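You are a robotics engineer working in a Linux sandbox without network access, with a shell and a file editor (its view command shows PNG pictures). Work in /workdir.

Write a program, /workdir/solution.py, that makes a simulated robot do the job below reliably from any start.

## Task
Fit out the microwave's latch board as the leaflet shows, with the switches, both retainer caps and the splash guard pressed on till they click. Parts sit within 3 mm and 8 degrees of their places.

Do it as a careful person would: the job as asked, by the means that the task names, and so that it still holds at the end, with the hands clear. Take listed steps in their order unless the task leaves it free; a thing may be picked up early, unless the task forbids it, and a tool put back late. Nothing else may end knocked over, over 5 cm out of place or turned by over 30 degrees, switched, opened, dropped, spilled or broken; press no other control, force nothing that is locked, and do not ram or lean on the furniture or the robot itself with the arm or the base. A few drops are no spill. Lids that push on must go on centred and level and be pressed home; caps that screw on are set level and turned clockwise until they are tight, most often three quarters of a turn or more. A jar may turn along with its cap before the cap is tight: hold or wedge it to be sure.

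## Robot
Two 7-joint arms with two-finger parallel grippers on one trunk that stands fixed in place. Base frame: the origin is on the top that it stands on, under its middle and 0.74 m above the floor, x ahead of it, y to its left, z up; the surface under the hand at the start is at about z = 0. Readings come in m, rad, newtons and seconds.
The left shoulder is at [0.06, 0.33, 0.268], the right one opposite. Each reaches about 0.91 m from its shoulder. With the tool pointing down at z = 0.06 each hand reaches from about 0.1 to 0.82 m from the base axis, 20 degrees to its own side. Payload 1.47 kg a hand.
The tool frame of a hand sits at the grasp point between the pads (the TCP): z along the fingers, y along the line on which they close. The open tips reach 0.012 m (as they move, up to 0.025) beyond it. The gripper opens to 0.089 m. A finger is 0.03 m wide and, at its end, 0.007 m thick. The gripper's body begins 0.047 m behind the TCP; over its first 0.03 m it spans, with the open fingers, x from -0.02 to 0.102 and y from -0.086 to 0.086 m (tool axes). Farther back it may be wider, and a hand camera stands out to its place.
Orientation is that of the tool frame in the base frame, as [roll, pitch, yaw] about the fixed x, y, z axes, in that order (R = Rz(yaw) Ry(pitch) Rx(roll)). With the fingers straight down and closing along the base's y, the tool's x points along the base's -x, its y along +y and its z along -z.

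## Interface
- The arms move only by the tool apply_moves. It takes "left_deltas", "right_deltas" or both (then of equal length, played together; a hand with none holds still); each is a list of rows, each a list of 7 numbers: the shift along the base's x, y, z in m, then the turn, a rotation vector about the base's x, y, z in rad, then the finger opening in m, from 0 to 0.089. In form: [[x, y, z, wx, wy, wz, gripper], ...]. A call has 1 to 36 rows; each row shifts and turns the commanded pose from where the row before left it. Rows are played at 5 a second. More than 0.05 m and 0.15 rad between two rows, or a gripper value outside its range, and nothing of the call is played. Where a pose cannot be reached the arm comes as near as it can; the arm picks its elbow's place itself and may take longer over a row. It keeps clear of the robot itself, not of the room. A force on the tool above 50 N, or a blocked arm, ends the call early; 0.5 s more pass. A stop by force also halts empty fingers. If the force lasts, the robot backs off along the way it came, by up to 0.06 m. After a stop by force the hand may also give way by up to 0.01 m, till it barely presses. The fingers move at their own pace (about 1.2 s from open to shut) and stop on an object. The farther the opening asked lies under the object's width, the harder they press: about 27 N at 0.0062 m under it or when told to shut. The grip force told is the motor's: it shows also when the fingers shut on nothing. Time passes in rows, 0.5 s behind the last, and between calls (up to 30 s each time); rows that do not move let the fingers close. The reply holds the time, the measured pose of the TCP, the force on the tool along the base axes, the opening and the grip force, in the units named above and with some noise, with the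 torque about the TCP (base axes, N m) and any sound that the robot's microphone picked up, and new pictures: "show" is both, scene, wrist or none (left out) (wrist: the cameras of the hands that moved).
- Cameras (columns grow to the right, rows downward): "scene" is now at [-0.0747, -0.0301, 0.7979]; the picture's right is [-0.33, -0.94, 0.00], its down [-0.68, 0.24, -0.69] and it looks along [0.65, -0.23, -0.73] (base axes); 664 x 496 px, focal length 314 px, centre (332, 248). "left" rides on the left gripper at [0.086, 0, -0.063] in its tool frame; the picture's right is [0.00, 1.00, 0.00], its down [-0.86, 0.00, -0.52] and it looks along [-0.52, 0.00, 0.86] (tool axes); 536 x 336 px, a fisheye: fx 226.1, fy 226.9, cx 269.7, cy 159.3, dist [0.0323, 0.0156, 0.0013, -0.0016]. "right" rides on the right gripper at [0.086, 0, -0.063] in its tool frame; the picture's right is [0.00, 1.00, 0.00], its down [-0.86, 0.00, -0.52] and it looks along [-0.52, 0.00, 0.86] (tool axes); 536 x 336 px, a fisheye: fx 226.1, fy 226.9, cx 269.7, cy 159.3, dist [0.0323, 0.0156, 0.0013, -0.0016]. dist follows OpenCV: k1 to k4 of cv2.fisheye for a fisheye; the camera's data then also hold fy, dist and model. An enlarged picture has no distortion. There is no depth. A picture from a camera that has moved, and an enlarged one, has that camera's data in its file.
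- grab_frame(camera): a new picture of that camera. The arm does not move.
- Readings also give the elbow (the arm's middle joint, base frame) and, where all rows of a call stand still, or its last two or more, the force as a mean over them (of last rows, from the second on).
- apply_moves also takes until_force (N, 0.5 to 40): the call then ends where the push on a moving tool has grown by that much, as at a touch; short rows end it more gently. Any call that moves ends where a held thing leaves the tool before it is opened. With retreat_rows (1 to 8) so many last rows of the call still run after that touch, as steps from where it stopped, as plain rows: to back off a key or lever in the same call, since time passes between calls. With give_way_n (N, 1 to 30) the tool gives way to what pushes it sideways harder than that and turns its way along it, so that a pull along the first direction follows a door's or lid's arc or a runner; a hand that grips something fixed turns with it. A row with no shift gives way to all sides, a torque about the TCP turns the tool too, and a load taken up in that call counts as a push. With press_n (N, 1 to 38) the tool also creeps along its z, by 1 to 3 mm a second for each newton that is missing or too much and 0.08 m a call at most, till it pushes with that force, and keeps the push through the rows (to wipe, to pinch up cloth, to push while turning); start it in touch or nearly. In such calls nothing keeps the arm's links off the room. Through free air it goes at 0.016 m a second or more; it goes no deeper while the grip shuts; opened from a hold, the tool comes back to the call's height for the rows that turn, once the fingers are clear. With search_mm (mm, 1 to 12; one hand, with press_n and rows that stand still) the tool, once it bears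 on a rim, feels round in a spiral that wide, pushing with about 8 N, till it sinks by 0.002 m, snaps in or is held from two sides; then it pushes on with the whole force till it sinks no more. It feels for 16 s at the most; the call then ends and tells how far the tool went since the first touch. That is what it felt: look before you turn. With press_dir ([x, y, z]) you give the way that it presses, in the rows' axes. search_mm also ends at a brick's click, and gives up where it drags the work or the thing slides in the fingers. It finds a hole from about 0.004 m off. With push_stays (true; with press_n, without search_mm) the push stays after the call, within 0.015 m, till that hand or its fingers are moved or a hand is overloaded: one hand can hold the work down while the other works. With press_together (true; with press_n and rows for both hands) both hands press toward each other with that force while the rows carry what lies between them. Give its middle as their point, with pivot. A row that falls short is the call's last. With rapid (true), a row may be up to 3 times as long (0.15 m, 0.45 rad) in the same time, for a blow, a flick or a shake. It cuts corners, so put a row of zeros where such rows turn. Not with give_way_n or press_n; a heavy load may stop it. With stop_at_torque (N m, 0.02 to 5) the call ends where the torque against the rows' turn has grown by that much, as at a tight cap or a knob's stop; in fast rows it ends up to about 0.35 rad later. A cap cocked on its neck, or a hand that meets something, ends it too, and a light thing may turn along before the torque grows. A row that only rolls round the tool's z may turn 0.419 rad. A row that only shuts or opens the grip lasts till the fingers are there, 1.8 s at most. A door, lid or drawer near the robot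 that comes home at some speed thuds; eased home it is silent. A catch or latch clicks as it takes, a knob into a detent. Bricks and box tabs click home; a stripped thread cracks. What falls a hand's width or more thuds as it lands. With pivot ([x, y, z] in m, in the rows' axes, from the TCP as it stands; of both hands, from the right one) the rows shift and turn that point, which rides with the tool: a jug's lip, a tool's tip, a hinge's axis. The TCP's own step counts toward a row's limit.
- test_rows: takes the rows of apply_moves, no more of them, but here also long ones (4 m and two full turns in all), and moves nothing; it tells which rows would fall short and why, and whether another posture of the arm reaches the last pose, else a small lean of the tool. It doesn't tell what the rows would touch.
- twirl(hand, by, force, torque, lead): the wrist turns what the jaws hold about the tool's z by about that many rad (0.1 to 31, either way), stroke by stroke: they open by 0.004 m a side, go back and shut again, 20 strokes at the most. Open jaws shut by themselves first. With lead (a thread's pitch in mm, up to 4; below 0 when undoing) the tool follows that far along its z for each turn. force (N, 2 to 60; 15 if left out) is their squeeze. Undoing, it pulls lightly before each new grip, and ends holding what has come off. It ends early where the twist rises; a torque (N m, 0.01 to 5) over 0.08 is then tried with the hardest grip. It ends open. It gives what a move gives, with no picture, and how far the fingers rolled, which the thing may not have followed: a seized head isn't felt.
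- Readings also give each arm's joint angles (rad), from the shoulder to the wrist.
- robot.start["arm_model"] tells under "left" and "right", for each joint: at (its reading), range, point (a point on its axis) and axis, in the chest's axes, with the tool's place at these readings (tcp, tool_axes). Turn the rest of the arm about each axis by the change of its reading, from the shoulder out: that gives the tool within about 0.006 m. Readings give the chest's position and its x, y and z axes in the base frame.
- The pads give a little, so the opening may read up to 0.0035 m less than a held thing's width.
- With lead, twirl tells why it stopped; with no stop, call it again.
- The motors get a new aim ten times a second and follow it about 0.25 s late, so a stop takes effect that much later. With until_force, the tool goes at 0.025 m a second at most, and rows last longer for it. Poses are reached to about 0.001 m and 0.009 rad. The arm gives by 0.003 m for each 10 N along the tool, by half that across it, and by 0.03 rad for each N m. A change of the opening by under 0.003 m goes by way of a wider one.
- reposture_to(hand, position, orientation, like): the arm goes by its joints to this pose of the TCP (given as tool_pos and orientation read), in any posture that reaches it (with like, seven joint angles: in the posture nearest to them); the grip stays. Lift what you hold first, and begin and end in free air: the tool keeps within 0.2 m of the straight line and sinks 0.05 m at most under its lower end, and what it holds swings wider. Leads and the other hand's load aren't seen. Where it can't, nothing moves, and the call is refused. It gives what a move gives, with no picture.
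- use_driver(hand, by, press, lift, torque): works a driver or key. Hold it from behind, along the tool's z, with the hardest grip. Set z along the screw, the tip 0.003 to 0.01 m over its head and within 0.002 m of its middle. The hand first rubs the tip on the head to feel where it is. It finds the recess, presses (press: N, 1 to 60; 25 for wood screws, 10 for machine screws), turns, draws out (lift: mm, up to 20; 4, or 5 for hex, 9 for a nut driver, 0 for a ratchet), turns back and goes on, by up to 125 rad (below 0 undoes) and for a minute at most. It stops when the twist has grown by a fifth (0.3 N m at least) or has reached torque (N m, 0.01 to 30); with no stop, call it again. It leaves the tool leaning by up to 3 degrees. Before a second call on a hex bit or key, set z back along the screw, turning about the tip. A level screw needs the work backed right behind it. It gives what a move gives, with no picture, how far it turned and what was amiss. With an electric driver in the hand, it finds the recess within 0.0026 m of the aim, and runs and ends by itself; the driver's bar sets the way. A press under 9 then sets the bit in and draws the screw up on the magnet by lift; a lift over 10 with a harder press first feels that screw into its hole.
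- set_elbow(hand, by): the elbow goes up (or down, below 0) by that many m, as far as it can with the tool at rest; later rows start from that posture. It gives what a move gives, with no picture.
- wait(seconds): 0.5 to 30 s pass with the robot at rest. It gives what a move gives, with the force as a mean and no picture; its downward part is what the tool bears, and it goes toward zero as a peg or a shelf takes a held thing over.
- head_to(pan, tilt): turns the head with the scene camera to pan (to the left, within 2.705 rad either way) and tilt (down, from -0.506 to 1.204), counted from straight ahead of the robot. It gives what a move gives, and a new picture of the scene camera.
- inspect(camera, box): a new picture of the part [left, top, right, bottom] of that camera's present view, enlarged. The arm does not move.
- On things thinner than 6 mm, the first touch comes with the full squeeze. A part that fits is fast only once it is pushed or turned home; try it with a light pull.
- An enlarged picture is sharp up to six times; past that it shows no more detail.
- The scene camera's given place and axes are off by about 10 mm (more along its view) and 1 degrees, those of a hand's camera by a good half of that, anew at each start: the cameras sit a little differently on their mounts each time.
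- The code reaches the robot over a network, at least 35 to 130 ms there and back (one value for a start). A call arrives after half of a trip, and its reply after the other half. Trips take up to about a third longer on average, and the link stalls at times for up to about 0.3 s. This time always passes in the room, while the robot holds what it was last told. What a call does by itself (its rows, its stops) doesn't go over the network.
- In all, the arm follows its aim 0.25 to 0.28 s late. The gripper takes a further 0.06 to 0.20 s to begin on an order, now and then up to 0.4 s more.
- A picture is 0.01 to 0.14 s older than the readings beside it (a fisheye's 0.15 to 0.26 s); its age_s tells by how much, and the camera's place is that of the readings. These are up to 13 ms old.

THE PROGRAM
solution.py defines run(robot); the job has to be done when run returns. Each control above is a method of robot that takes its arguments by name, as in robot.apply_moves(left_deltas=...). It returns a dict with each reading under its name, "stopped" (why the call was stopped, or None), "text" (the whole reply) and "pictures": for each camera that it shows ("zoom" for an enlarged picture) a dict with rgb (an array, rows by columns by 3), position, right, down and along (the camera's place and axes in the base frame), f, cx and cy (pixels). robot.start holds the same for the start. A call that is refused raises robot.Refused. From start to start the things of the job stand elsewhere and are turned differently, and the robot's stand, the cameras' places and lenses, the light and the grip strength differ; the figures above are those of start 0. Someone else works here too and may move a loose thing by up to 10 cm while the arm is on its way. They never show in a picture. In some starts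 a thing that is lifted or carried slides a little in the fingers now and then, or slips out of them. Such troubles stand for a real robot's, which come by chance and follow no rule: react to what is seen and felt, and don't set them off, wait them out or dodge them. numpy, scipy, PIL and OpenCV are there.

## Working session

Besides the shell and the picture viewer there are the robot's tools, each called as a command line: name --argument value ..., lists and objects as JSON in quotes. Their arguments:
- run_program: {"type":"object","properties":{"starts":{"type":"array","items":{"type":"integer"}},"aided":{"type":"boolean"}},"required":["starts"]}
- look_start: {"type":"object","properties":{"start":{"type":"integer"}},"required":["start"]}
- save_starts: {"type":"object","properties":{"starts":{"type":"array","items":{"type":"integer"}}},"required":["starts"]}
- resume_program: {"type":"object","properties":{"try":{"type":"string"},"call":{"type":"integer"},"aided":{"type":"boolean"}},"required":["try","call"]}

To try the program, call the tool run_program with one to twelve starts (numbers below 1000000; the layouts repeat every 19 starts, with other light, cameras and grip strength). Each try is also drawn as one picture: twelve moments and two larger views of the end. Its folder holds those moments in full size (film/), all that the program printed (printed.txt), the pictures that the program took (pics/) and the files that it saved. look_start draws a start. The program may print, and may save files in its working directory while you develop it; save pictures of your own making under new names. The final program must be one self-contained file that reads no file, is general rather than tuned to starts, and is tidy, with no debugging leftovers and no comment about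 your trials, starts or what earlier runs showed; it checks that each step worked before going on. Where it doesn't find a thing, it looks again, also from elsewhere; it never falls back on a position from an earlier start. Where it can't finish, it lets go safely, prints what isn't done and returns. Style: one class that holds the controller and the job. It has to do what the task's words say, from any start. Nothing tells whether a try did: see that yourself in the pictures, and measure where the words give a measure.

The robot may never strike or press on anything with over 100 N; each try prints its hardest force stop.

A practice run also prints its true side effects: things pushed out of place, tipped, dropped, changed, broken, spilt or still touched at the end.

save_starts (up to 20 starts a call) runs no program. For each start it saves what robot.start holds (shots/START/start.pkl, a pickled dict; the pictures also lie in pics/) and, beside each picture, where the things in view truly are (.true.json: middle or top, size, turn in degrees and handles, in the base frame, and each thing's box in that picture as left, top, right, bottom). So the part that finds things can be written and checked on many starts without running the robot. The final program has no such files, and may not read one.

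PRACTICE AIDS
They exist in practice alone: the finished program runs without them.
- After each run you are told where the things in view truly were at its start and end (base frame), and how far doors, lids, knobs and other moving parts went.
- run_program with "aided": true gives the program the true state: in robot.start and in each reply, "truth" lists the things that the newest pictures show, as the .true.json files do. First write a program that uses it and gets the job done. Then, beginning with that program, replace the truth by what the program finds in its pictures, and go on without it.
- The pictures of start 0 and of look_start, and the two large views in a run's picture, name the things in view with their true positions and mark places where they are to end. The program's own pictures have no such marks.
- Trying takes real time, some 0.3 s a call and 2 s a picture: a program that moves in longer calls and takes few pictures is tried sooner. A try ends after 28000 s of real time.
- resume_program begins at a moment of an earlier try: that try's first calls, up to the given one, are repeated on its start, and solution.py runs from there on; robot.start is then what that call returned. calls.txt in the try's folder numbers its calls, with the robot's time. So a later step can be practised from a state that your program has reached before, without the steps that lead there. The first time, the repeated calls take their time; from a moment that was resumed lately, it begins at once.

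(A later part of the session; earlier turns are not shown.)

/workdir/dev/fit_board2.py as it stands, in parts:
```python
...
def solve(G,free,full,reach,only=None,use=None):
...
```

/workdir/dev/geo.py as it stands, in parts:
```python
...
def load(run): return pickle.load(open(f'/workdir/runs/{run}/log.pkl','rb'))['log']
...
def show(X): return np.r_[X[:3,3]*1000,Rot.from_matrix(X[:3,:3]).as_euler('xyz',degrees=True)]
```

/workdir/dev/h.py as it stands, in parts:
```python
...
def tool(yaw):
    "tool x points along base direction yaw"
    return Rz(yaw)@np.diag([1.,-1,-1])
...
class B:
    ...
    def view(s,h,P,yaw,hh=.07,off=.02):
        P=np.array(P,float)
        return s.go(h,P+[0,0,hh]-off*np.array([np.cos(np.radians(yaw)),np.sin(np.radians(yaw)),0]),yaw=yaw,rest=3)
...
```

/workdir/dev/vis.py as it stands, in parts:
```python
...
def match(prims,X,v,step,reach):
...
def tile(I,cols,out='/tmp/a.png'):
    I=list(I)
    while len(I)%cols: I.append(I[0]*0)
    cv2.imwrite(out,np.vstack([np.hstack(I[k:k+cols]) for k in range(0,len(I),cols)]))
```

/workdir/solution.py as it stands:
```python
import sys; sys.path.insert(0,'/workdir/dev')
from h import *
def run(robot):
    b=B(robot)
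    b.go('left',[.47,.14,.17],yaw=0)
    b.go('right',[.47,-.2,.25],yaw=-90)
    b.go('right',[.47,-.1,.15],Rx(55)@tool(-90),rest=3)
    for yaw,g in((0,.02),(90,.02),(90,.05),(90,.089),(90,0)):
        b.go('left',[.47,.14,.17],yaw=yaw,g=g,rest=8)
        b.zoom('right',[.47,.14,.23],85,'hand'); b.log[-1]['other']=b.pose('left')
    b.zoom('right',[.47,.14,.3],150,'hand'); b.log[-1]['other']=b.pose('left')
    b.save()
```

```bash
cd /workdir; mkdir -p src; cat > src/a_geometry.py <<'E'
"""Fit out a microwave's latch board: three switches, two levers, two caps and the splash guard.

The head camera finds the board, the leaflet stand and the loose parts. The hand cameras are
calibrated on the board and measure each part by fitting its shape to close-up pictures. A part
that lies badly is first laid down upright in a free place. Each part is then put on under force
control, pressed till it clicks, and looked at again in its place.

Lengths are metres, except in the shape tables, which are in millimetres. A pose is a 4x4 matrix.
"""
from itertools import product
from types import SimpleNamespace as Record

import cv2
import numpy as np
from scipy.spatial import ConvexHull
from scipy.spatial.transform import Rotation

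MM = 0.001
DEG = np.pi / 180
EX, EY, EZ = np.eye(3)


# ---------------------------------------------------------------- poses

def unit(v):
    return v / (np.linalg.norm(v, axis=-1, keepdims=True) + 1e-12)


def pose(position=(0, 0, 0), turn=(0, 0, 0)):
    """A pose from a position and either a rotation vector or a rotation matrix."""
    turn = np.array(turn, float)
    result = np.eye(4)
    result[:3, :3] = cv2.Rodrigues(turn)[0] if turn.ndim == 1 else turn
    result[:3, 3] = position
    return result


def twist(six):
    return pose(six[:3], six[3:6])


def inverse(a):
    return pose(-a[:3, :3].T @ a[:3, 3], a[:3, :3].T)


def apply(a, points):
    return points @ a[:3, :3].T + a[:3, 3]


def shifted(a, by):
    return pose(by) @ a


def turn_between(a, b):
    """The rotation vector, in base axes, that turns pose a into pose b."""
    return Rotation.from_matrix(b[:3, :3] @ a[:3, :3].T).as_rotvec()


def angle(u, v):
    return np.arccos(np.clip(unit(u) @ unit(v), -1, 1))


def swing(u, v):
    """The shortest rotation vector that takes direction u to direction v."""
    axis = np.cross(u, v)
    if np.linalg.norm(axis) < 1e-7:
        axis = np.cross(u, EY)
    return unit(axis) * angle(u, v)


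def heading(yaw):
    return np.array([np.cos(yaw), np.sin(yaw), 0])


def wrap(a):
    return (a + np.pi) % (2 * np.pi) - np.pi


def tool_pose(position, yaw, lean=(0, 0, 0)):
    """The fingers point down, the camera stands out toward yaw, and then the whole hand leans."""
    return pose(position, lean) @ pose(turn=yaw * EZ) @ np.diag([1.0, -1, -1, 1])


def yaw_and_lean(tool):
    lean = swing(-EZ, tool[:3, 2])
    ahead = pose(turn=-lean)[:3, :3] @ tool[:3, 0]
    return np.arctan2(ahead[1], ahead[0]), lean


# ---------------------------------------------------------------- shapes

def box(x0, x1, y0, y1, z0, z1, bevel=0.0, paint="body", kind="box"):
    return Record(kind=kind, lo=np.array([x0, y0, z0]) * MM, hi=np.array([x1, y1, z1]) * MM,
                  bevel=bevel * MM, paint=paint)


def cylinder(x, y, radius, z0, z1, bevel=0.0, paint="body", kind="cylinder"):
    return box(x - radius, x + radius, y - radius, y + radius, z0, z1, bevel, paint, kind)


def hole(x, y, radius, z0, z1):
    return cylinder(x, y, radius, z0, z1, kind="hole")


def solids(shape):
    return [s for s in shape if s.kind != "hole"]


def distance(shape, points):
    """The signed distance of points from a shape."""
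    result = np.full(points.shape[:-1], np.inf)
    for s in solids(shape):
        centred = np.abs(points - (s.lo + s.hi) / 2)
        gap = centred - (s.hi - s.lo) / 2
        if s.kind == "cylinder":
            gap[..., 0] = np.hypot(centred[..., 0], centred[..., 1]) - (s.hi[0] - s.lo[0]) / 2
            gap[..., 1] = -1
        outside = np.sqrt((np.maximum(gap, 0) ** 2).sum(-1))
        result = np.minimum(result, outside + np.minimum(gap.max(-1), 0))
    return result


def hidden(shape, points, eye):
    """Which of the points the shape hides from the eye."""
    ray = eye - points
    ray = np.where(np.abs(ray) < 1e-9, 1e-9, ray)
    result = np.zeros(len(points), bool)
    for s in solids(shape):
        a, b = (s.lo - points) / ray, (s.hi - points) / ray
        enter, leave = np.minimum(a, b).max(1), np.maximum(a, b).min(1)
        if s.kind == "cylinder":
            start, way = (points - (s.lo + s.hi) / 2)[:, :2], ray[:, :2]
            square, cross = (way ** 2).sum(1), (start * way).sum(1)
            excess = (start ** 2).sum(1) - ((s.hi[0] - s.lo[0]) / 2) ** 2
            root = np.sqrt(np.maximum(cross ** 2 - square * excess, 0))
            enter = np.maximum(enter, (-cross - root) / square)
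            leave = np.minimum(leave, (-cross + root) / square)
        result |= (leave > np.maximum(enter, 0) + 1e-9) & (enter < 1)
    return result


def grid(lo, hi, step):
    spans = [np.linspace(a, b, int(np.ceil((b - a) / step - 1e-9)) + 1) for a, b in zip(lo, hi)]
    return np.stack(np.meshgrid(*spans, indexing="ij"), -1).reshape(-1, len(spans))


def skin(shape, step):
    """Points on the surfaces of a shape's solids, about step apart."""
    points = []
    for s in solids(shape):
        if s.kind == "box":
            inner = grid(s.lo, s.hi, step)
            points.append(inner[(np.isclose(inner, s.lo) | np.isclose(inner, s.hi)).any(1)])
        else:
            radius = (s.hi[0] - s.lo[0]) / 2
            count = 4 * max(4, int(np.ceil(np.pi * radius / 2 / step)))
            ring = np.array([heading(a) for a in np.arange(count) * 2 * np.pi / count]) * radius
            for axial in grid(s.lo + [radius, radius, 0], s.hi - [radius, radius, 0], step):
                points += [axial + ring, axial[None]]
    return np.vstack(points)


def corners(shape):
    """The corners of a shape's convex hull."""
    points = skin(shape, 1.0)
    return points[ConvexHull(points).vertices]


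def edge_points(shape, step):
    """Samples along a shape's edges: place, tangent, and the normals of the two faces that meet."""
    rows = []

    def add(place, tangent, first, second, bevel, is_hole):
        ones = np.ones((len(place), 1))
        rows.append(np.hstack([place, tangent * ones, first * ones, second * ones,
                               bevel * ones, is_hole * ones]))

    for s in shape:
        middle, half = (s.lo + s.hi) / 2, (s.hi - s.lo) / 2
        if s.kind == "box":
            for along, u, v in product(range(3), (-1, 1), (-1, 1)):
                if half[along] > 0.75 * MM:
                    count = max(2, int(2 * half[along] / step))
                    tangent, first, second = np.roll(np.eye(3), -along, 0) * [[1], [u], [v]]
                    share = np.linspace(-1, 1, count + 2)[1:-1, None]
                    add(middle + half * (share * tangent + first + second),
                        tangent, first, second, s.bevel, False)
        else:
            count = max(12, int(2 * np.pi * half[0] / step))
            ring = np.array([heading(a) for a in np.arange(count) * 2 * np.pi / count])
            for end in (-EZ, EZ):
                add(middle + half * (ring + end), np.cross(EZ, ring), end,
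                    -ring if s.kind == "hole" else ring, s.bevel, s.kind == "hole")
    rows = np.vstack(rows)
    place, first, second, is_hole = rows[:, :3], rows[:, 6:9], rows[:, 9:12], rows[:, 13] > 0
    thin = 0.1 * MM
    buried = ((distance(shape, place + thin * (first - second / 2)) < 0)
              | (distance(shape, place + thin * (second - first / 2)) < 0))
    at_surface = ((distance(shape, place - thin * first) < 0)
                  & (distance(shape, place + thin * first) > 0))
    return rows[np.where(is_hole, at_surface, ~buried)]


def model(shape, step):
    return Record(shape=shape, step=step, edges=edge_points(shape, step), corners=corners(shape))


def visible_edges(thing, eye):
    """The edge samples of a model that show from the eye: places, tangents and outward normals."""
    rows = [thing.edges]
    for s in thing.shape:
        middle, half = (s.lo + s.hi) / 2, (s.hi - s.lo) / 2
        toward = (eye - middle) * [1, 1, 0]
        sine = half[0] / (np.linalg.norm(toward) + 1e-9)
        if s.kind == "cylinder" and half[2] > MM and sine < 1:
            toward = unit(toward)
            share = np.linspace(-1, 1, max(2, int(2 * half[2] / thing.step)) + 2)[1:-1, None]
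            for side in (-1, 1):
                out = toward * sine + side * np.cross(EZ, toward) * np.sqrt(1 - sine ** 2)
                rest = np.r_[EZ, unit(out + 0.3 * toward), unit(out - 0.3 * toward), 0, 0]
                rows.append(np.hstack([middle + half * (out + share * EZ),
                                       np.tile(rest, (len(share), 1))]))
    rows = np.vstack(rows)
    facing = np.stack([(rows[:, k:k + 3] * (eye - rows[:, :3])).sum(1) > 0 for k in (6, 9)], 1)
    keep = np.where(rows[:, 13] > 0, facing[:, 0], facing.any(1))
    place, tangent, first, second, bevel, is_hole = np.split(rows[keep], [3, 6, 9, 12, 13], 1)
    rim = ~facing[keep].all(1)
    both = first + second * (1 - is_hole)
    out = unit(np.cross(tangent, eye - place))
    out *= np.where((out * both).sum(1, keepdims=True) < 0, -1, 1)
    seen = ~hidden(thing.shape, place + 0.1 * MM * both, eye)
    place = place + bevel * (np.where(rim[:, None], out, both * 0.707) - both)
    return Record(place=place[seen], tangent=tangent[seen], out=out[seen], rim=rim[seen])
E
python3 - <<'E'
import pickle,numpy as np
Q=pickle.load(open('/workdir/runs/009_start0/log.pkl','rb'))['q']
np.set_printoptions(precision=2,suppress=True,linewidth=200)
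prev=None
for h,rows,o in Q[2:60]:
    p=np.array(o[h+'_tool_pos'])*1000; d=np.array(rows)[:,:3].sum(0)*1000
    if prev is not None: print(len(rows),d,p-prev,p)
    prev=p
E
```

```text
1 [0. 0. 0.] [-0.2 -0.1  0.2] [ 387.5 -111.1  109.7]
1 [0. 0. 0.] [0. 0. 0.] [ 387.5 -111.1  109.7]
1 [0. 0. 0.] [0. 0. 0.] [ 387.5 -111.1  109.7]
1 [0. 0. 0.] [0. 0. 0.] [ 387.5 -111.1  109.7]
1 [0. 0. 0.] [0. 0. 0.] [ 387.5 -111.1  109.7]
1 [0. 0. 0.] [0. 0. 0.] [ 387.5 -111.1  109.7]
1 [0.2 0.  0. ] [0. 0. 0.] [ 387.5 -111.1  109.7]
1 [0.2 0.  0. ] [0. 0. 0.] [ 387.5 -111.1  109.7]
1 [0.2 0.  0. ] [0.4 0.8 0. ] [ 387.9 -110.3  109.7]
1 [-0.2  0.   0. ] [0.3 0.3 1.2] [ 388.2 -110.   110.9]
1 [-0.2  0.   0. ] [-1.   0.4 -0.3] [ 387.2 -109.6  110.6]
1 [-0.2  0.   0. ] [ 0.  -0.1  0. ] [ 387.2 -109.7  110.6]
1 [1. 0. 0.] [ 0.2  0.9 -0.2] [ 387.4 -108.8  110.4]
1 [-1.  0.  0.] [-0.1 -0.8  0.1] [ 387.3 -109.6  110.5]
1 [0.  0.2 0. ] [-1.2  0.2  0.1] [ 386.1 -109.4  110.6]
1 [0.  0.2 0. ] [ 0.1 -0.1  0. ] [ 386.2 -109.5  110.6]
1 [0.  0.2 0. ] [0.1 1.  0. ] [ 386.3 -108.5  110.6]
1 [ 0.  -0.2  0. ] [0.3 0.1 0.8] [ 386.6 -108.4  111.4]
1 [ 0.  -0.2  0. ] [-0.2 -1.1 -1. ] [ 386.4 -109.5  110.4]
1 [ 0.  -0.2  0. ] [-0.1  0.1  0.1] [ 386.3 -109.4  110.5]
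1 [0. 1. 0.] [ 0.  -0.1  0. ] [ 386.3 -109.5  110.5]
1 [ 0. -1.  0.] [0.  0.1 0. ] [ 386.3 -109.4  110.5]
1 [0.  0.  0.2] [-0.3 -1.   0.1] [ 386.  -110.4  110.6]
1 [0.  0.  0.2] [ 0.  -0.1  0.9] [ 386.  -110.5  111.5]
1 [0.  0.  0.2] [ 0.   0.  -0.1] [ 386.  -110.5  111.4]
1 [ 0.   0.  -0.2] [ 1.  -0.1  0.1] [ 387.  -110.6  111.5]
1 [ 0.   0.  -0.2] [ 0.2 -0.2 -1.2] [ 387.2 -110.8  110.3]
1 [ 0.   0.  -0.2] [-0.1  0.1  0.1] [ 387.1 -110.7  110.4]
1 [0. 0. 1.] [0.1 0.8 0.9] [ 387.2 -109.9  111.3]
1 [ 0.  0. -1.] [-0.8  0.5 -1. ] [ 386.4 -109.4  110.3]
1 [ 0.  0. -4.] [ 0.9 -0.5 -3.1] [ 387.3 -109.9  107.2]
1 [ 0.  0. -4.] [ 0.   0.1 -4.4] [ 387.3 -109.8  102.8]
1 [ 0.  0. -4.] [ 0.4  0.  -4.6] [ 387.7 -109.8   98.2]
1 [ 0.  0. -4.] [-0.5 -0.4 -4. ] [ 387.2 -110.2   94.2]
1 [ 0.  0. -4.] [ 0.3  0.2 -4.3] [ 387.5 -110.    89.9]
1 [ 0.  0. -4.] [-0.2 -0.2 -4.3] [ 387.3 -110.2   85.6]
```

```bash
cd /workdir; cat > src/b_things.py <<'E'


# ---------------------------------------------------------------- the things of the job

# The latch board's frame lies in the middle of its plate's top, with x toward the rail.
PLATE_HEIGHT = 0.030
STATIONS = (-66, 0, 66)
LEVER_POSTS = (-40, 33)
PLATE = [box(-40, 40, -95.9, 95.9, -4.25, 0), box(36.9, 40, -95.9, 95.9, 0, 6, 0.5)]
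FIXTURE = [box(-49.6, 49.6, -114.7, 114.7, -18, -4.25)]
FIXTURE += [cylinder(x, y, 3.45, -4.25, -2.45) for x, y in product((-41, 41), (-106, 106))]
STUDS = [cylinder(14, y, 3, 0, 16.7) for y in LEVER_POSTS]
STUDS += [cylinder(-17.7, y, 2.6, 0, 11.5) for y in (-36, 36)]
STUDS += [s for y in STATIONS for s in (
    cylinder(-10.3, y - 15.4, 1.3, 0, 7.5), cylinder(-19.9, y + 6.9, 1.3, 0, 7.5),
    box(-21, -9.2, y - 21.5, y - 18.7, 0, 4.2), box(21.3, 24.7, y - 4, y + 4, 0, 5.1))]
JOB_BOARD = [box(-62, 158, -225, 225, -30, -18)]
BOARD = model(PLATE + FIXTURE, 3 * MM)

# The leaflet stand's frame lies in the middle of the sheet's lower edge, with x to the reader.
STAND_HALF_WIDTH, STAND_DEPTH, STAND_HEIGHT, STAND_LEAN = 0.21, 0.193, 0.265, 0.152

# A part's frame lies in its underside, with the axes of the board when the part is in its place.
SWITCH = [box(-7.95, 7.95, -13.95, 13.95, 0, 10.1), box(7.95, 10, 1.8, 5.8, 2.7, 7.4, 0.4, "white"),
          hole(4.8, -11.1, 1.86, 0, 10.1), hole(-4.8, 11.1, 1.86, 0, 10.1)]
SWITCH += [box(x - 0.3, x + 0.3, 13.95, 22.8, 2.7, 7.4, paint="brass") for x in (-4.5, 4.5)]
HUB = [cylinder(0, 0, 7.05, 0, 9.5, 0.5), hole(0, 0, 3.4, 0, 9.5)]
SHORT_LEVER = HUB + [box(-4, 4, -30.3, 0, 0, 8.5, 0.4), box(-14.9, -4, -29.2, -23, 0.1, 8.4, 0.6)]
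LONG_LEVER = HUB + [box(-4, 4, -37, 37, 0, 8.5, 0.4)]
LONG_LEVER += [box(-14.8, -4, y, y + 6, 0.1, 8.4, 0.6) for y in (-36, 30)]
CAP = [cylinder(0, 0, 7.5, 0, 10.5, 1.0)]
GUARD = [box(-13.6, 13.6, -87.8, 87.8, 12.3, 15, 0.3), box(-13.6, -12, -87.8, 87.8, 0.3, 12.3, 0.3),
         box(-3.7, 2.9, -25, 25, 15, 26.8, 0.6)]
GUARD += [s for y in (-36, 36) for s in (cylinder(-0.55, y, 5.55, 0.2, 12.3, 0.3),
                                         hole(-0.55, y, 4.1, 0.2, 11))]


def stand_distance(points):
    """About how far points, given in the stand's frame, are from the leaflet stand."""
    x, y, z = np.moveaxis(points, -1, 0)
    along = np.clip((z * STAND_HEIGHT - x * STAND_LEAN) / (STAND_HEIGHT ** 2 + STAND_LEAN ** 2), 0, 1)
    gap = np.hypot(x + along * STAND_LEAN, z - along * STAND_HEIGHT)
    within = (x * STAND_HEIGHT + z * STAND_LEAN < 0) & (z < STAND_HEIGHT) & (x > -STAND_DEPTH)
    return np.hypot(np.where(within, 0, gap), np.maximum(np.abs(y) - STAND_HALF_WIDTH, 0))


# ---------------------------------------------------------------- the hand

OPEN = 0.089
CAMERA_MOUNT = pose([0.086, 0, -0.063],
                    Rotation.from_matrix([[0, -0.8557, -0.5175], [1, 0, 0], [0, -0.5175, 0.8557]]).as_matrix())


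def tip_reach(opening):
    """How far the fingertips reach beyond the grasp point."""
    return np.interp(opening, [0.024, 0.04, 0.06, 0.075, OPEN], [0.0252, 0.024, 0.0213, 0.0175, 0.012])


def finger_shape(inner, outer):
    """The room that the fingers sweep between two openings, in the tool's frame."""
    near, far = inner / 2 / MM, outer / 2 / MM
    tip, back = tip_reach(inner) / MM, tip_reach(outer) / MM
    shape = []
    for half_width, start, end, low, high in ((15.2, near, far + 6.6, back - 41, tip),
                                              (9, near + 3, far + 13.3, back - 41, tip - 8),
                                              (12, near + 3, far + 20, back - 58, tip - 40),
                                              (9, near, far + 36, back - 75, tip - 53),
                                              (9, near, far + 52, back - 95, tip - 63)):
        shape += [box(-half_width, half_width, start, end, low, high),
                  box(-half_width, half_width, -end, -start, low, high)]
    return shape


HAND_BODY = [box(-24, 24, -50, 50, -80, -37), box(-39, 39, -54, 54, -190, -70),
             box(70, 110, -20, 20, -103, -60), box(30, 80, -8, 8, -125, -80),
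             box(-62, -30, -21, 21, -127, -74)]
E
cat > src/c_vision.py <<'E'


# ---------------------------------------------------------------- pictures

def camera_of(picture):
    axes = np.array([picture["right"], picture["down"], picture["along"]]).T
    return pose(picture["position"], Rotation.from_matrix(axes).as_matrix())


def view_of(picture, camera, tool=None, opening=None):
    """A picture without distortion, with its camera's pose and the pose of the hand that bears it."""
    image = np.asarray(picture["rgb"], np.float32)
    return Record(image=cv2.GaussianBlur(image, (0, 0), 0.8), camera=camera, focal=picture["f"],
                  centre=np.array([picture["cx"], picture["cy"]]), tool=tool, opening=opening)


def project(view, points):
    local = (points - view.camera[:3, 3]) @ view.camera[:3, :3]
    return local[..., :2] / np.maximum(local[..., 2:], 1e-3) * view.focal + view.centre


def rays(view, pixels):
    flat = (pixels - view.centre) / view.focal
    return unit(np.concatenate([flat, np.ones_like(flat[..., :1])], -1) @ view.camera[:3, :3].T)


def on_level(view, pixels, height):
    """Where the rays through these pixels meet a level plane."""
    eye, way = view.camera[:3, 3], rays(view, pixels)
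    return eye + way * (height - eye[2]) / np.minimum(way[..., 2:], -1e-3)


def fisheye_pixel(lens, local):
    off_axis = np.hypot(local[0], local[1]) + 1e-9
    theta = np.arctan2(off_axis, local[2])
    bent = theta * np.polyval([*lens["dist"][::-1], 1], theta ** 2)
    return np.array([lens["cx"], lens["cy"]]) + np.array([lens["f"], lens["fy"]]) * bent * local[:2] / off_axis


def in_picture(view, pixels, margin=0):
    return ((pixels >= margin) & (pixels < np.array(view.image.shape[1::-1]) - 1 - margin)).all(-1)


def sample(image, pixels):
    """The image's values at an array of pixel places, interpolated."""
    flat = pixels.reshape(-1, 2).astype(np.float32)
    padded = np.resize(flat, (len(flat) // 1024 + 1, 1024, 2))
    values = cv2.remap(image, padded, None, cv2.INTER_LINEAR, borderMode=cv2.BORDER_REPLICATE)
    return values.reshape(-1, *image.shape[2:])[:len(flat)].reshape(*pixels.shape[:-1], *image.shape[2:])


def behind_hand(view, points):
    """Which of the points the camera's own hand hides."""
    if view.tool is None:
        return np.zeros(len(points), bool)
    into_tool = inverse(view.tool)
    hand = finger_shape(view.opening, view.opening) + HAND_BODY[:1]
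    return hidden(hand, apply(into_tool, points), apply(into_tool, view.camera[:3, 3]))


def level_grid(frame, lo, hi, step):
    """A grid of base points in the xy plane of a frame; rows run along its x, columns along its y."""
    x, y = np.meshgrid(*(np.arange(a, b + step / 2, step) for a, b in zip(lo, hi)), indexing="ij")
    return apply(frame, np.stack([x, y, 0 * x], -1))


def normal_steps(view, points, tangents):
    """The pixels of points on edges, and the unit steps across those edges in the picture."""
    pixels = project(view, points)
    along = unit(project(view, points + 0.1 * MM * tangents) - pixels)
    return pixels, along[..., ::-1] * [1, -1]


def edge_contrast(view, points, tangents, step=1.0):
    """How much the colour changes across the edges at these points."""
    pixels, across = normal_steps(view, points, tangents)
    change = sample(view.image, pixels + step * across) - sample(view.image, pixels - step * across)
    return np.linalg.norm(change, axis=-1) * in_picture(view, pixels)


def match_edges(thing, where, view, reach):
    """For each visible edge sample of a model, the nearest strong edge within reach pixels."""
    edges = visible_edges(thing, apply(inverse(where), view.camera[:3, 3]))
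    points = apply(where, edges.place)
    pixels, across = normal_steps(view, points, edges.tangent @ where[:3, :3].T)
    keep = in_picture(view, pixels, reach + 3) & ~behind_hand(view, points)
    pixels, across = pixels[keep], across[keep]
    offsets = np.arange(-reach - 1.5, reach + 1.6, 0.5)
    line = pixels[:, None] + offsets[:, None] * across[:, None]
    along = across[:, None, ::-1] * [1, -1]
    profile = sum(sample(view.image, line + k * along) for k in (-1.5, 0, 1.5)) / 3
    slope = np.linalg.norm(profile[:, 2:] - profile[:, :-2], axis=2)
    left, middle, right = slope[:, :-2], slope[:, 1:-1], slope[:, 2:]
    offsets = offsets[2:-2]
    merit = middle * ((middle >= right) & (middle > left)) * np.exp(-(offsets / reach) ** 2)
    best = np.arange(len(pixels)), merit.argmax(1)
    curve = np.minimum(left[best] - 2 * middle[best] + right[best], -1e-6)
    found = merit[best] > 0
    miss = offsets[best[1]] + 0.25 * (left[best] - right[best]) / curve * found
    return Record(place=edges.place[keep], across=across, hit=pixels + miss[:, None] * across,
                  miss=miss, strength=middle[best] * found, rim=edges.rim[keep])


def edge_misses(view, where, match):
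    return ((project(view, apply(where, match.place)) - match.hit) * match.across).sum(1)


def robust_step(misses, state, trust, spread, scale, rounds=3):
    """Refines a state so that misses(state) is small; spread is each entry's prior deviation."""
    prior = np.diag(3 / np.asarray(spread, float) ** 2)
    start, first = state, misses(state)
    slopes = np.stack([(misses(state + 1e-6 * e) - first) / 1e-6 for e in np.eye(len(state))], 1)
    for _ in range(rounds):
        miss = first + slopes @ (state - start)
        weight = trust / (1 + (miss / scale) ** 2)
        state = state - np.linalg.solve(slopes.T @ (slopes * weight[:, None]) + prior,
                                        slopes.T @ (weight * miss) + prior @ state)
    return state


def fit_edges(thing, where, views, reaches, spread, about=None):
    """Moves a model's pose till its edges lie on those of the pictures.

    The reaches are lengths on the thing. The pose shifts and turns along the axes of the frame about.
    """
    about = where if about is None else about
    rest = inverse(about) @ where
    state = np.zeros(6)
    for reach in reaches:
        where = about @ twist(state) @ rest
        sizes = [reach * v.focal / np.linalg.norm(where[:3, 3] - v.camera[:3, 3]) + 1 for v in views]
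        matches = [match_edges(thing, where, v, size) for v, size in zip(views, sizes)]
        trust = np.concatenate([np.minimum(m.strength / 8, 1) ** 2 for m in matches])

        def misses(s):
            return np.concatenate([edge_misses(v, about @ twist(s) @ rest, m) for v, m in zip(views, matches)])

        state = robust_step(misses, state, trust, spread, max(0.6, np.mean(sizes) / 4))
    return about @ twist(state) @ rest


# ---------------------------------------------------------------- finding the board and the stand

def match_board(view, around, reach, yaws, step, margin):
    """The board's likeliest level pose near a point, and how well the picture fits it (1 at best)."""
    outline = FIXTURE[0].hi[:2] + margin
    flat = level_grid(pose(), -outline, outline, step)
    template = np.zeros(flat.shape, np.float32) + (120, 125, 120)
    for shape, colour in ((JOB_BOARD, (75, 105, 135)), (FIXTURE, (60, 62, 70)), (PLATE, (220, 210, 190))):
        template[((flat >= shape[0].lo) & (flat <= shape[0].hi))[..., :2].all(-1)] = colour
    template = cv2.GaussianBlur(template.astype(np.float32), (0, 0), 1)
    best = (-1, None)
    for yaw in yaws:
        points = level_grid(pose(around, yaw * EZ), -outline - reach, outline + reach, step)
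        image = sample(view.image, project(view, points))
        _, score, _, (column, row) = cv2.minMaxLoc(cv2.matchTemplate(image, template, cv2.TM_CCOEFF_NORMED))
        if score > best[0]:
            corner = pose(points[row, column], yaw * EZ)
            best = (score, corner @ pose([*outline, 0]))
    return best


def stand_lines():
    """Points and tangents along the edges of the stand that show from above and behind."""
    points, tangents = [], []
    side, top, back = STAND_HALF_WIDTH * EY, np.array([-STAND_LEAN, 0, STAND_HEIGHT]), -STAND_DEPTH * EX
    lines = [(-side, side), (top - side, top + side), (back - side, back + side)]
    lines += [(s, s + end) for s in (side, -side) for end in (top, back)]
    for a, b in lines:
        points.append(np.linspace(a, b, 18)[1:-1])
        tangents.append(np.tile(unit(b - a), (16, 1)))
    return np.vstack(points), np.vstack(tangents)


def match_stand(view, board):
    """The leaflet stand's likeliest pose behind the board, and the share of its edges that show."""
    points, tangents = stand_lines()
    lo, hi, steps = np.array([-0.2, -0.3, -0.15]), np.array([-0.05, 0.3, 0.15]), np.array([6 * MM, 8 * MM, 0.025])
    for width in (2.0, 1.0):
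        trials = grid(lo / steps, hi / steps, 1) * steps
        scores = np.zeros(len(trials))
        for yaw in np.unique(trials[:, 2]):
            these = trials[:, 2] == yaw
            turned = board @ pose(-PLATE_HEIGHT * EZ, yaw * EZ)
            moved = apply(turned, points) + ((trials[these] * [1, 1, 0]) @ board[:3, :3].T)[:, None]
            contrast = edge_contrast(view, moved, tangents @ turned[:3, :3].T, width)
            scores[these] = np.minimum(contrast / 40, 1).mean(1)
        best = trials[scores.argmax()]
        lo, hi, steps = best - 1.5 * steps, best + 1.5 * steps, steps / 3
    return scores.max(), board @ pose([best[0], best[1], -PLATE_HEIGHT], best[2] * EZ)
E
cat > build.sh <<'E'
#!/bin/bash
# build.sh [tail]  -> job.py (the real program) and solution.py (job.py plus an optional dev tail)
cd /workdir
cat src/[a-z]_*.py > job.py
if [ -n "$1" ]; then cat job.py dev/$1.py > solution.py; else cp job.py solution.py; fi
E
chmod +x build.sh; ./build.sh; cat > dev/t_board.py <<'E'
import sys; sys.path.insert(0,'/workdir')
from job import *
import pickle,json,time
np.set_printoptions(precision=3,suppress=True,linewidth=200)
for s in range(19):
    d=pickle.load(open(f'/workdir/shots/{s}/start.pkl','rb')); p=d['pictures']['scene']; v=view_of(p,camera_of(p))
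    tr={t['name']:t for t in json.load(open(f'/workdir/shots/{s}/pics/000_scene.true.json'))['things']}
    t=time.time()
    sc,B=match_board(v,[.45,0,PLATE_HEIGHT],.45,np.arange(-180,180,6)*DEG,5*MM,.06)
    sc2,B=match_board(v,B[:3,3],.02,np.arctan2(B[1,0],B[0,0])+np.arange(-5,5.1,1)*DEG,2*MM,.03)
    t1=time.time()-t
    s3,L=match_stand(v,B)
    tb=np.array(tr['latch board']['centre']); tl=np.array(tr['latch leaflet']['centre']); e=B[:3,3]-tb
    print(s,round(sc,2),round(sc2,2),e*1000,round(np.arctan2(B[1,0],B[0,0])/DEG,1),'stand',round(s3,2),(apply(L,np.array([-.0965,0,.133]))-e-tl)*1000,round(np.arctan2(L[1,0],L[0,0])/DEG+90-tr['latch leaflet']['yaw'],1),round(t1,1),round(time.time()-t,1))
E
python3 dev/t_board.py
```

```text
0 0.79 0.84 [0.965 6.965 0.   ] 1.0 stand 0.84 [ 0.785 -2.691  0.   ] -0.6 1.0 1.9
1 0.83 0.83 [-12.   8.   0.] 0.0 stand 0.89 [ 5.601 -4.088  0.   ] 0.6 0.9 1.8
2 0.8 0.84 [-4. 17.  0.] 0.0 stand 0.8 [-1.499 -4.735  0.   ] 0.2 0.9 1.8
3 0.86 0.87 [10.    15.035  0.   ] 1.0 stand 0.85 [ 1.281 -4.369  0.   ] 0.2 1.0 1.8
4 0.84 0.88 [-16.   7.   0.] 0.0 stand 0.9 [1.501 3.069 0.   ] -0.2 0.9 1.8
5 0.82 0.85 [13.933  6.859  0.   ] 2.0 stand 0.85 [ 1.694 -4.082  0.   ] 1.9 0.9 1.8
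6 0.8 0.84 [  3.035 -22.      0.   ] 1.0 stand 0.76 [-5.838 -1.105  0.   ] 0.7 0.9 1.8
7 0.78 0.81 [10.     0.035  0.   ] 1.0 stand 0.8 [-2.931  2.193  0.   ] 0.7 0.9 1.8
8 0.86 0.88 [-1.  7.  0.] 0.0 stand 0.84 [4.501 1.931 0.   ] 0.2 0.9 1.8
9 0.8 0.81 [ 6.035 -7.965  0.   ] -1.0 stand 0.8 [-4.981  1.606  0.   ] -0.9 0.9 1.8
10 0.78 0.81 [21.001 -5.07   0.   ] 2.0 stand 0.83 [-0.993 -3.793  0.   ] 1.2 1.0 2.0
11 0.77 0.81 [15.102  3.107  0.   ] 3.0 stand 0.66 [-2.034 -2.475  0.   ] -0.5 0.9 1.9
12 0.81 0.86 [-2. 10.  0.] 1.0 stand 0.84 [-0.687 -3.468  0.   ] 1.3 1.0 1.9
13 0.84 0.86 [-12. -13.   0.] 0.0 stand 0.88 [ 1.508 -0.46   0.   ] 0.3 0.9 1.8
14 0.82 0.84 [-9.    -0.035  0.   ] 1.0 stand 0.86 [ 1.357 -2.346  0.   ] 0.3 0.9 1.8
15 0.85 0.85 [-21.965   2.      0.   ] -1.0 stand 0.75 [1.49  4.043 0.   ] -1.2 0.9 1.8
16 0.81 0.84 [11. 13.  0.] 0.0 stand 0.71 [ 0.541 -3.481  0.   ] -0.3 0.9 1.8
17 0.79 0.83 [-16.  -2.   0.] 0.0 stand 0.8 [ 4.521 -3.344  0.   ] 0.2 0.9 1.8
18 0.82 0.82 [-9.  0.  0.] 0.0 stand 0.72 [-4.479 -5.99   0.   ] 0.8 1.0 1.9
```

```bash
cd /workdir; python3 - <<'E'
import pickle,numpy as np
Q=pickle.load(open('/workdir/runs/010_start9/log.pkl','rb'))['q']
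n=0
for h,rows,o in Q:
    if 'heard' in o['text'] or o['stopped']:
        if n<2: print(o.keys())
        n+=1
        print(repr(o['stopped']),'|',[x for x in o['text'].split('\n') if not x.startswith(('left_','right_','chest','head','t:'))],{k:v for k,v in o.items() if 'hear' in k or 'sound' in k},o['right_ft_force'],o['right_tool_pos'])
L=pickle.load(open('/workdir/runs/010_start9/log.pkl','rb'))['log']
print({k:v for k,v in L[0]['pic'].items() if k!='rgb'},L[0]['reply'])
E
cat runs/004_start0/printed.txt | head -40
```

```text
dict_keys(['stopped', 'text', 't', 'left_tool_pos', 'left_orientation', 'left_ft_force', 'left_wrist_torque', 'left_gripper_width', 'left_gripper_force', 'left_joint angles', 'left_elbow', 'right_tool_pos', 'right_orientation', 'right_ft_force', 'right_wrist_torque', 'right_gripper_width', 'right_gripper_force', 'right_joint angles', 'right_elbow', "right joints allow a turn about the tool's z of", 'chest position', 'chest axes', 'head pan, tilt', 'heard', 'stopped in row 13 (right hand)', 'truth'])
"stopped in row 13 (right hand): the force on the tool changed by as much as was asked; the commanded pose now lies on the row's line, as far along as the tool got" | ["right joints allow a turn about the tool's z of: [4.014, -1.92]", 'heard: snap', "stopped in row 13 (right hand): the force on the tool changed by as much as was asked; the commanded pose now lies on the row's line, as far along as the tool got"] {'heard': 'snap'} [5.2, 1.5, -4.5] [0.3877, -0.1147, 0.0581]
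dict_keys(['stopped', 'text', 't', 'left_tool_pos', 'left_orientation', 'left_ft_force', 'left_mean force', 'left_wrist_torque', 'left_gripper_width', 'left_gripper_force', 'left_joint angles', 'left_elbow', 'right_tool_pos', 'right_orientation', 'right_ft_force', 'right_mean force', 'right_wrist_torque', 'right_gripper_width', 'right_gripper_force', 'right_joint angles', 'right_elbow', "right joints allow a turn about the tool's z of", 'chest position', 'chest axes', 'head pan, tilt', 'heard', 'truth'])
None | ["right joints allow a turn about the tool's z of: [4.712, -1.92]", 'heard: pop'] {'heard': 'pop'} [0.0, -0.4, 0.2] [0.3877, -0.1139, 0.0551]
"stopped in row 3 (right hand): the force on the tool changed by as much as was asked; the commanded pose now lies on the row's line, as far along as the tool got" | ["right joints allow a turn about the tool's z of: [4.189, -1.92]", "stopped in row 3 (right hand): the force on the tool changed by as much as was asked; the commanded pose now lies on the row's line, as far along as the tool got"] {} [1.8, 1.8, 0.4] [0.4155, -0.1453, 0.063]
"stopped in row 4 (right hand): the force on the tool changed by as much as was asked; the commanded pose now lies on the row's line, as far along as the tool got" | ["right joints allow a turn about the tool's z of: [4.014, -1.92]", "stopped in row 4 (right hand): the force on the tool changed by as much as was asked; the commanded pose now lies on the row's line, as far along as the tool got"] {} [2.3, -0.5, 1.9] [0.4135, -0.1515, 0.0711]
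None | ["right joints allow a turn about the tool's z of: [4.189, -1.92]", 'heard: snap'] {'heard': 'snap'} [0.9, -4.4, 15.8] [0.4155, -0.1516, 0.065]
None | ["right joints allow a turn about the tool's z of: [4.014, -1.92]", 'heard: pop'] {'heard': 'pop'} [-0.1, -0.3, -0.4] [0.4104, -0.1518, 0.0894]
"stopped in row 3 (right hand): the force on the tool changed by as much as was asked; the commanded pose now lies on the row's line, as far along as the tool got" | ["right joints allow a turn about the tool's z of: [4.014, -2.094]", "stopped in row 3 (right hand): the force on the tool changed by as much as was asked; the commanded pose now lies on the row's line, as far along as the tool got"] {} [-2.4, -0.1, 4.6] [0.3814, -0.1135, 0.0701]
'stopped in row 1 (right hand): the held thing left the tool; the commanded pose is now the measured one' | ["right joints allow a turn about the tool's z of: [4.014, -2.094]", 'heard: snap', 'stopped in row 1 (right hand): the held thing left the tool; the commanded pose is now the measured one'] {'heard': 'snap'} [1.1, 0.2, -0.5] [0.3819, -0.1134, 0.0707]
{'position': array([ 0.4881, -0.1109,  0.2427]), 'right': array([-0.0014, -1.    ,  0.001 ]), 'down': array([-0.854 ,  0.0016,  0.5203]), 'along': array([-5.203e-01, -1.000e-04, -8.540e-01]), 'f': 319.5, 'cx': 272.2, 'cy': 333.2, 'age_s': 0.229} {'stopped': None, 'text': '1.41 times; it has an f, cx and cy of its own', '1.41 times; it has an f, cx and cy of its own': '', 'truth': [{'name': 'yellow switch lever', 'centre': [0.54, -0.307, 0.017], 'size': [0.037, 0.022, 0.01], 'yaw': -96.0, 'tilt': 0, 'foot_top_z': [0.012, 0.022]}, {'name': 'green switch lever', 'centre': [0.583, -0.115, 0.012], 'size': [0.074, 0.022, 0.01], 'yaw': -178.0, 'tilt': 12, 'foot_top_z': [0.0, 0.025]}, {'name':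 'black door switch', 'centre': [0.547, -0.248, 0.017], 'size': [0.037, 0.018, 0.01], 'yaw': 154.0, 'tilt': 0, 'foot_top_z': [0.012, 0.022]}, {'name': 'red door switch', 'centre': [0.535, -0.385, 0.005], 'size': [0.037, 0.018, 0.01], 'yaw': 71.0, 'tilt': 0, 'foot_top_z': [0.0, 0.01]}, {'name': 'blue door switch', 'centre': [0.35, 0.133, 0.01], 'size': [0.037, 0.018, 0.01], 'yaw': -124.0, 'tilt': 15, 'foot_top_z': [0.0, 0.019]}, {'name': 'black retainer cap', 'centre': [0.448, 0.099, 0.018], 'size': [0.015, 0.015, 0.011], 'yaw': 46.0, 'tilt': 0, 'foot_top_z': [0.012, 0.023]}, {'name': 'black retainer cap', 'centre': [0.61, 0.15, 0.006], 'size': [0.015, 0.015, 0.011], 'yaw': -34.0, 'tilt': 0, 'foot_top_z': [0.0, 0.011]}, {'name': 'splash guard', 'centre': [0.515, -0.11, 0.026], 'size': [0.176, 0.027, 0.027], 'yaw': 90.0, 'tilt': 0, 'foot_top_z': [0.012, 0.039]}, {'name': 'latch board', 'centre': [0.402, -0.11, 0.03], 'size': [0.23, 0.1, 0.035], 'yaw': 90.0, 'tilt': 0, 'foot_top_z': [0.012, 0.047]}, {'name': 'latch job board', 'centre': [0.45, -0.11, 0.006], 'size': [0.45, 0.22, 0.012], 'yaw': 90.0, 'tilt': 0, 'foot_top_z': [0.0, 0.012]}, {'name': 'latch leaflet', 'centre': [0.221, -0.256, 0.133], 'size': [0.42, 0.193, 0.265], 'yaw': 92.0, 'tilt': 0, 'foot_top_z': [0.0, 0.265]}]}
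t: 1.6
left_tool_pos: [0.4408, 0.2999, 0.2999]
left_orientation: [-3.14, 0.0, 3.14]
left_ft_force: [-0.5, -0.7, -0.3]
left_wrist_torque: [0.03, 0.0, 0.03]
left_gripper_width: 0.0885
left_gripper_force: 0.1
left_joint angles: [0.827, -0.421, -0.623, 2.161, -0.246, 1.335, -2.84]
left_elbow: [0.0281, 0.4086, 0.5546]
right_tool_pos: [0.4045, -0.2252, 0.2821]
right_orientation: [-3.141, 0.0, -3.142]
right_ft_force: [-0.7, -0.3, 0.3]
right_wrist_torque: [0.02, 0.01, 0.01]
right_gripper_width: 0.089
right_gripper_force: 0.1
right_joint angles: [1.347, -0.649, -0.82, 2.251, -0.466, 1.388, -2.41]
right_elbow: [0.0655, -0.4812, 0.5208]
left joints allow a turn about the tool's z of: [1.047, -6.109]
chest position: [0.0002, -0.0001, 0.268]
chest axes: [[1.0, 0.0001, 0.0], [-0.0001, 1.0, 0.0], [0.0, 0.0, 1.0]]
head pan, tilt: [-0.339, 0.812]
 angles: [1.059, -0.344, -0.707, 2.147, -0.23, 1.269, -1.115]
right_elbow: [0.0573, -0.4003, 0.5554]
right joints allow a turn about the tool's z of: [4.363, -2.618]
chest position: [0.0002, -0.0001, 0.268]
chest axes: [[1.0, 0.0, 0.0], [0.0, 1.0, 0.0], [0.0, 0.0, 1.0]]
head pan, tilt: [-0.339, 0.812]
 angles: [0.806, -0.29, -0.494, 2.154, -0.143, 1.248, 0.379]
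right_elbow: [0.0515, -0.3763, 0.5628]
right joints allow a turn about the tool's z of: [2.793, -4.189]
chest position: [0.0002, -0.0001, 0.268]
chest axes: [[1.0, 0.0, 0.0], [0.0, 1.0, 0.0], [0.0, 0.0, 1.0]]
head pan, tilt: [-0.339, 0.812]
 angles: [0.789, 0.03, -0.585, 1.951, 0.103, 1.59, 0.18]
right_elbow: [0.1172, -0.3131, 0.56]
right joints allow a turn about the tool's z of: [2.793, -3.142]
chest position: [0.0002, -0.0001, 0.268]
chest axes: [[1.0, 0.0, 0.0], [0.0, 1.0, 0.0], [0.0, 0.0, 1.0]]
head pan, tilt: [-0.339, 0.812]
1.10 times; it has an f, cx and cy of its own
```

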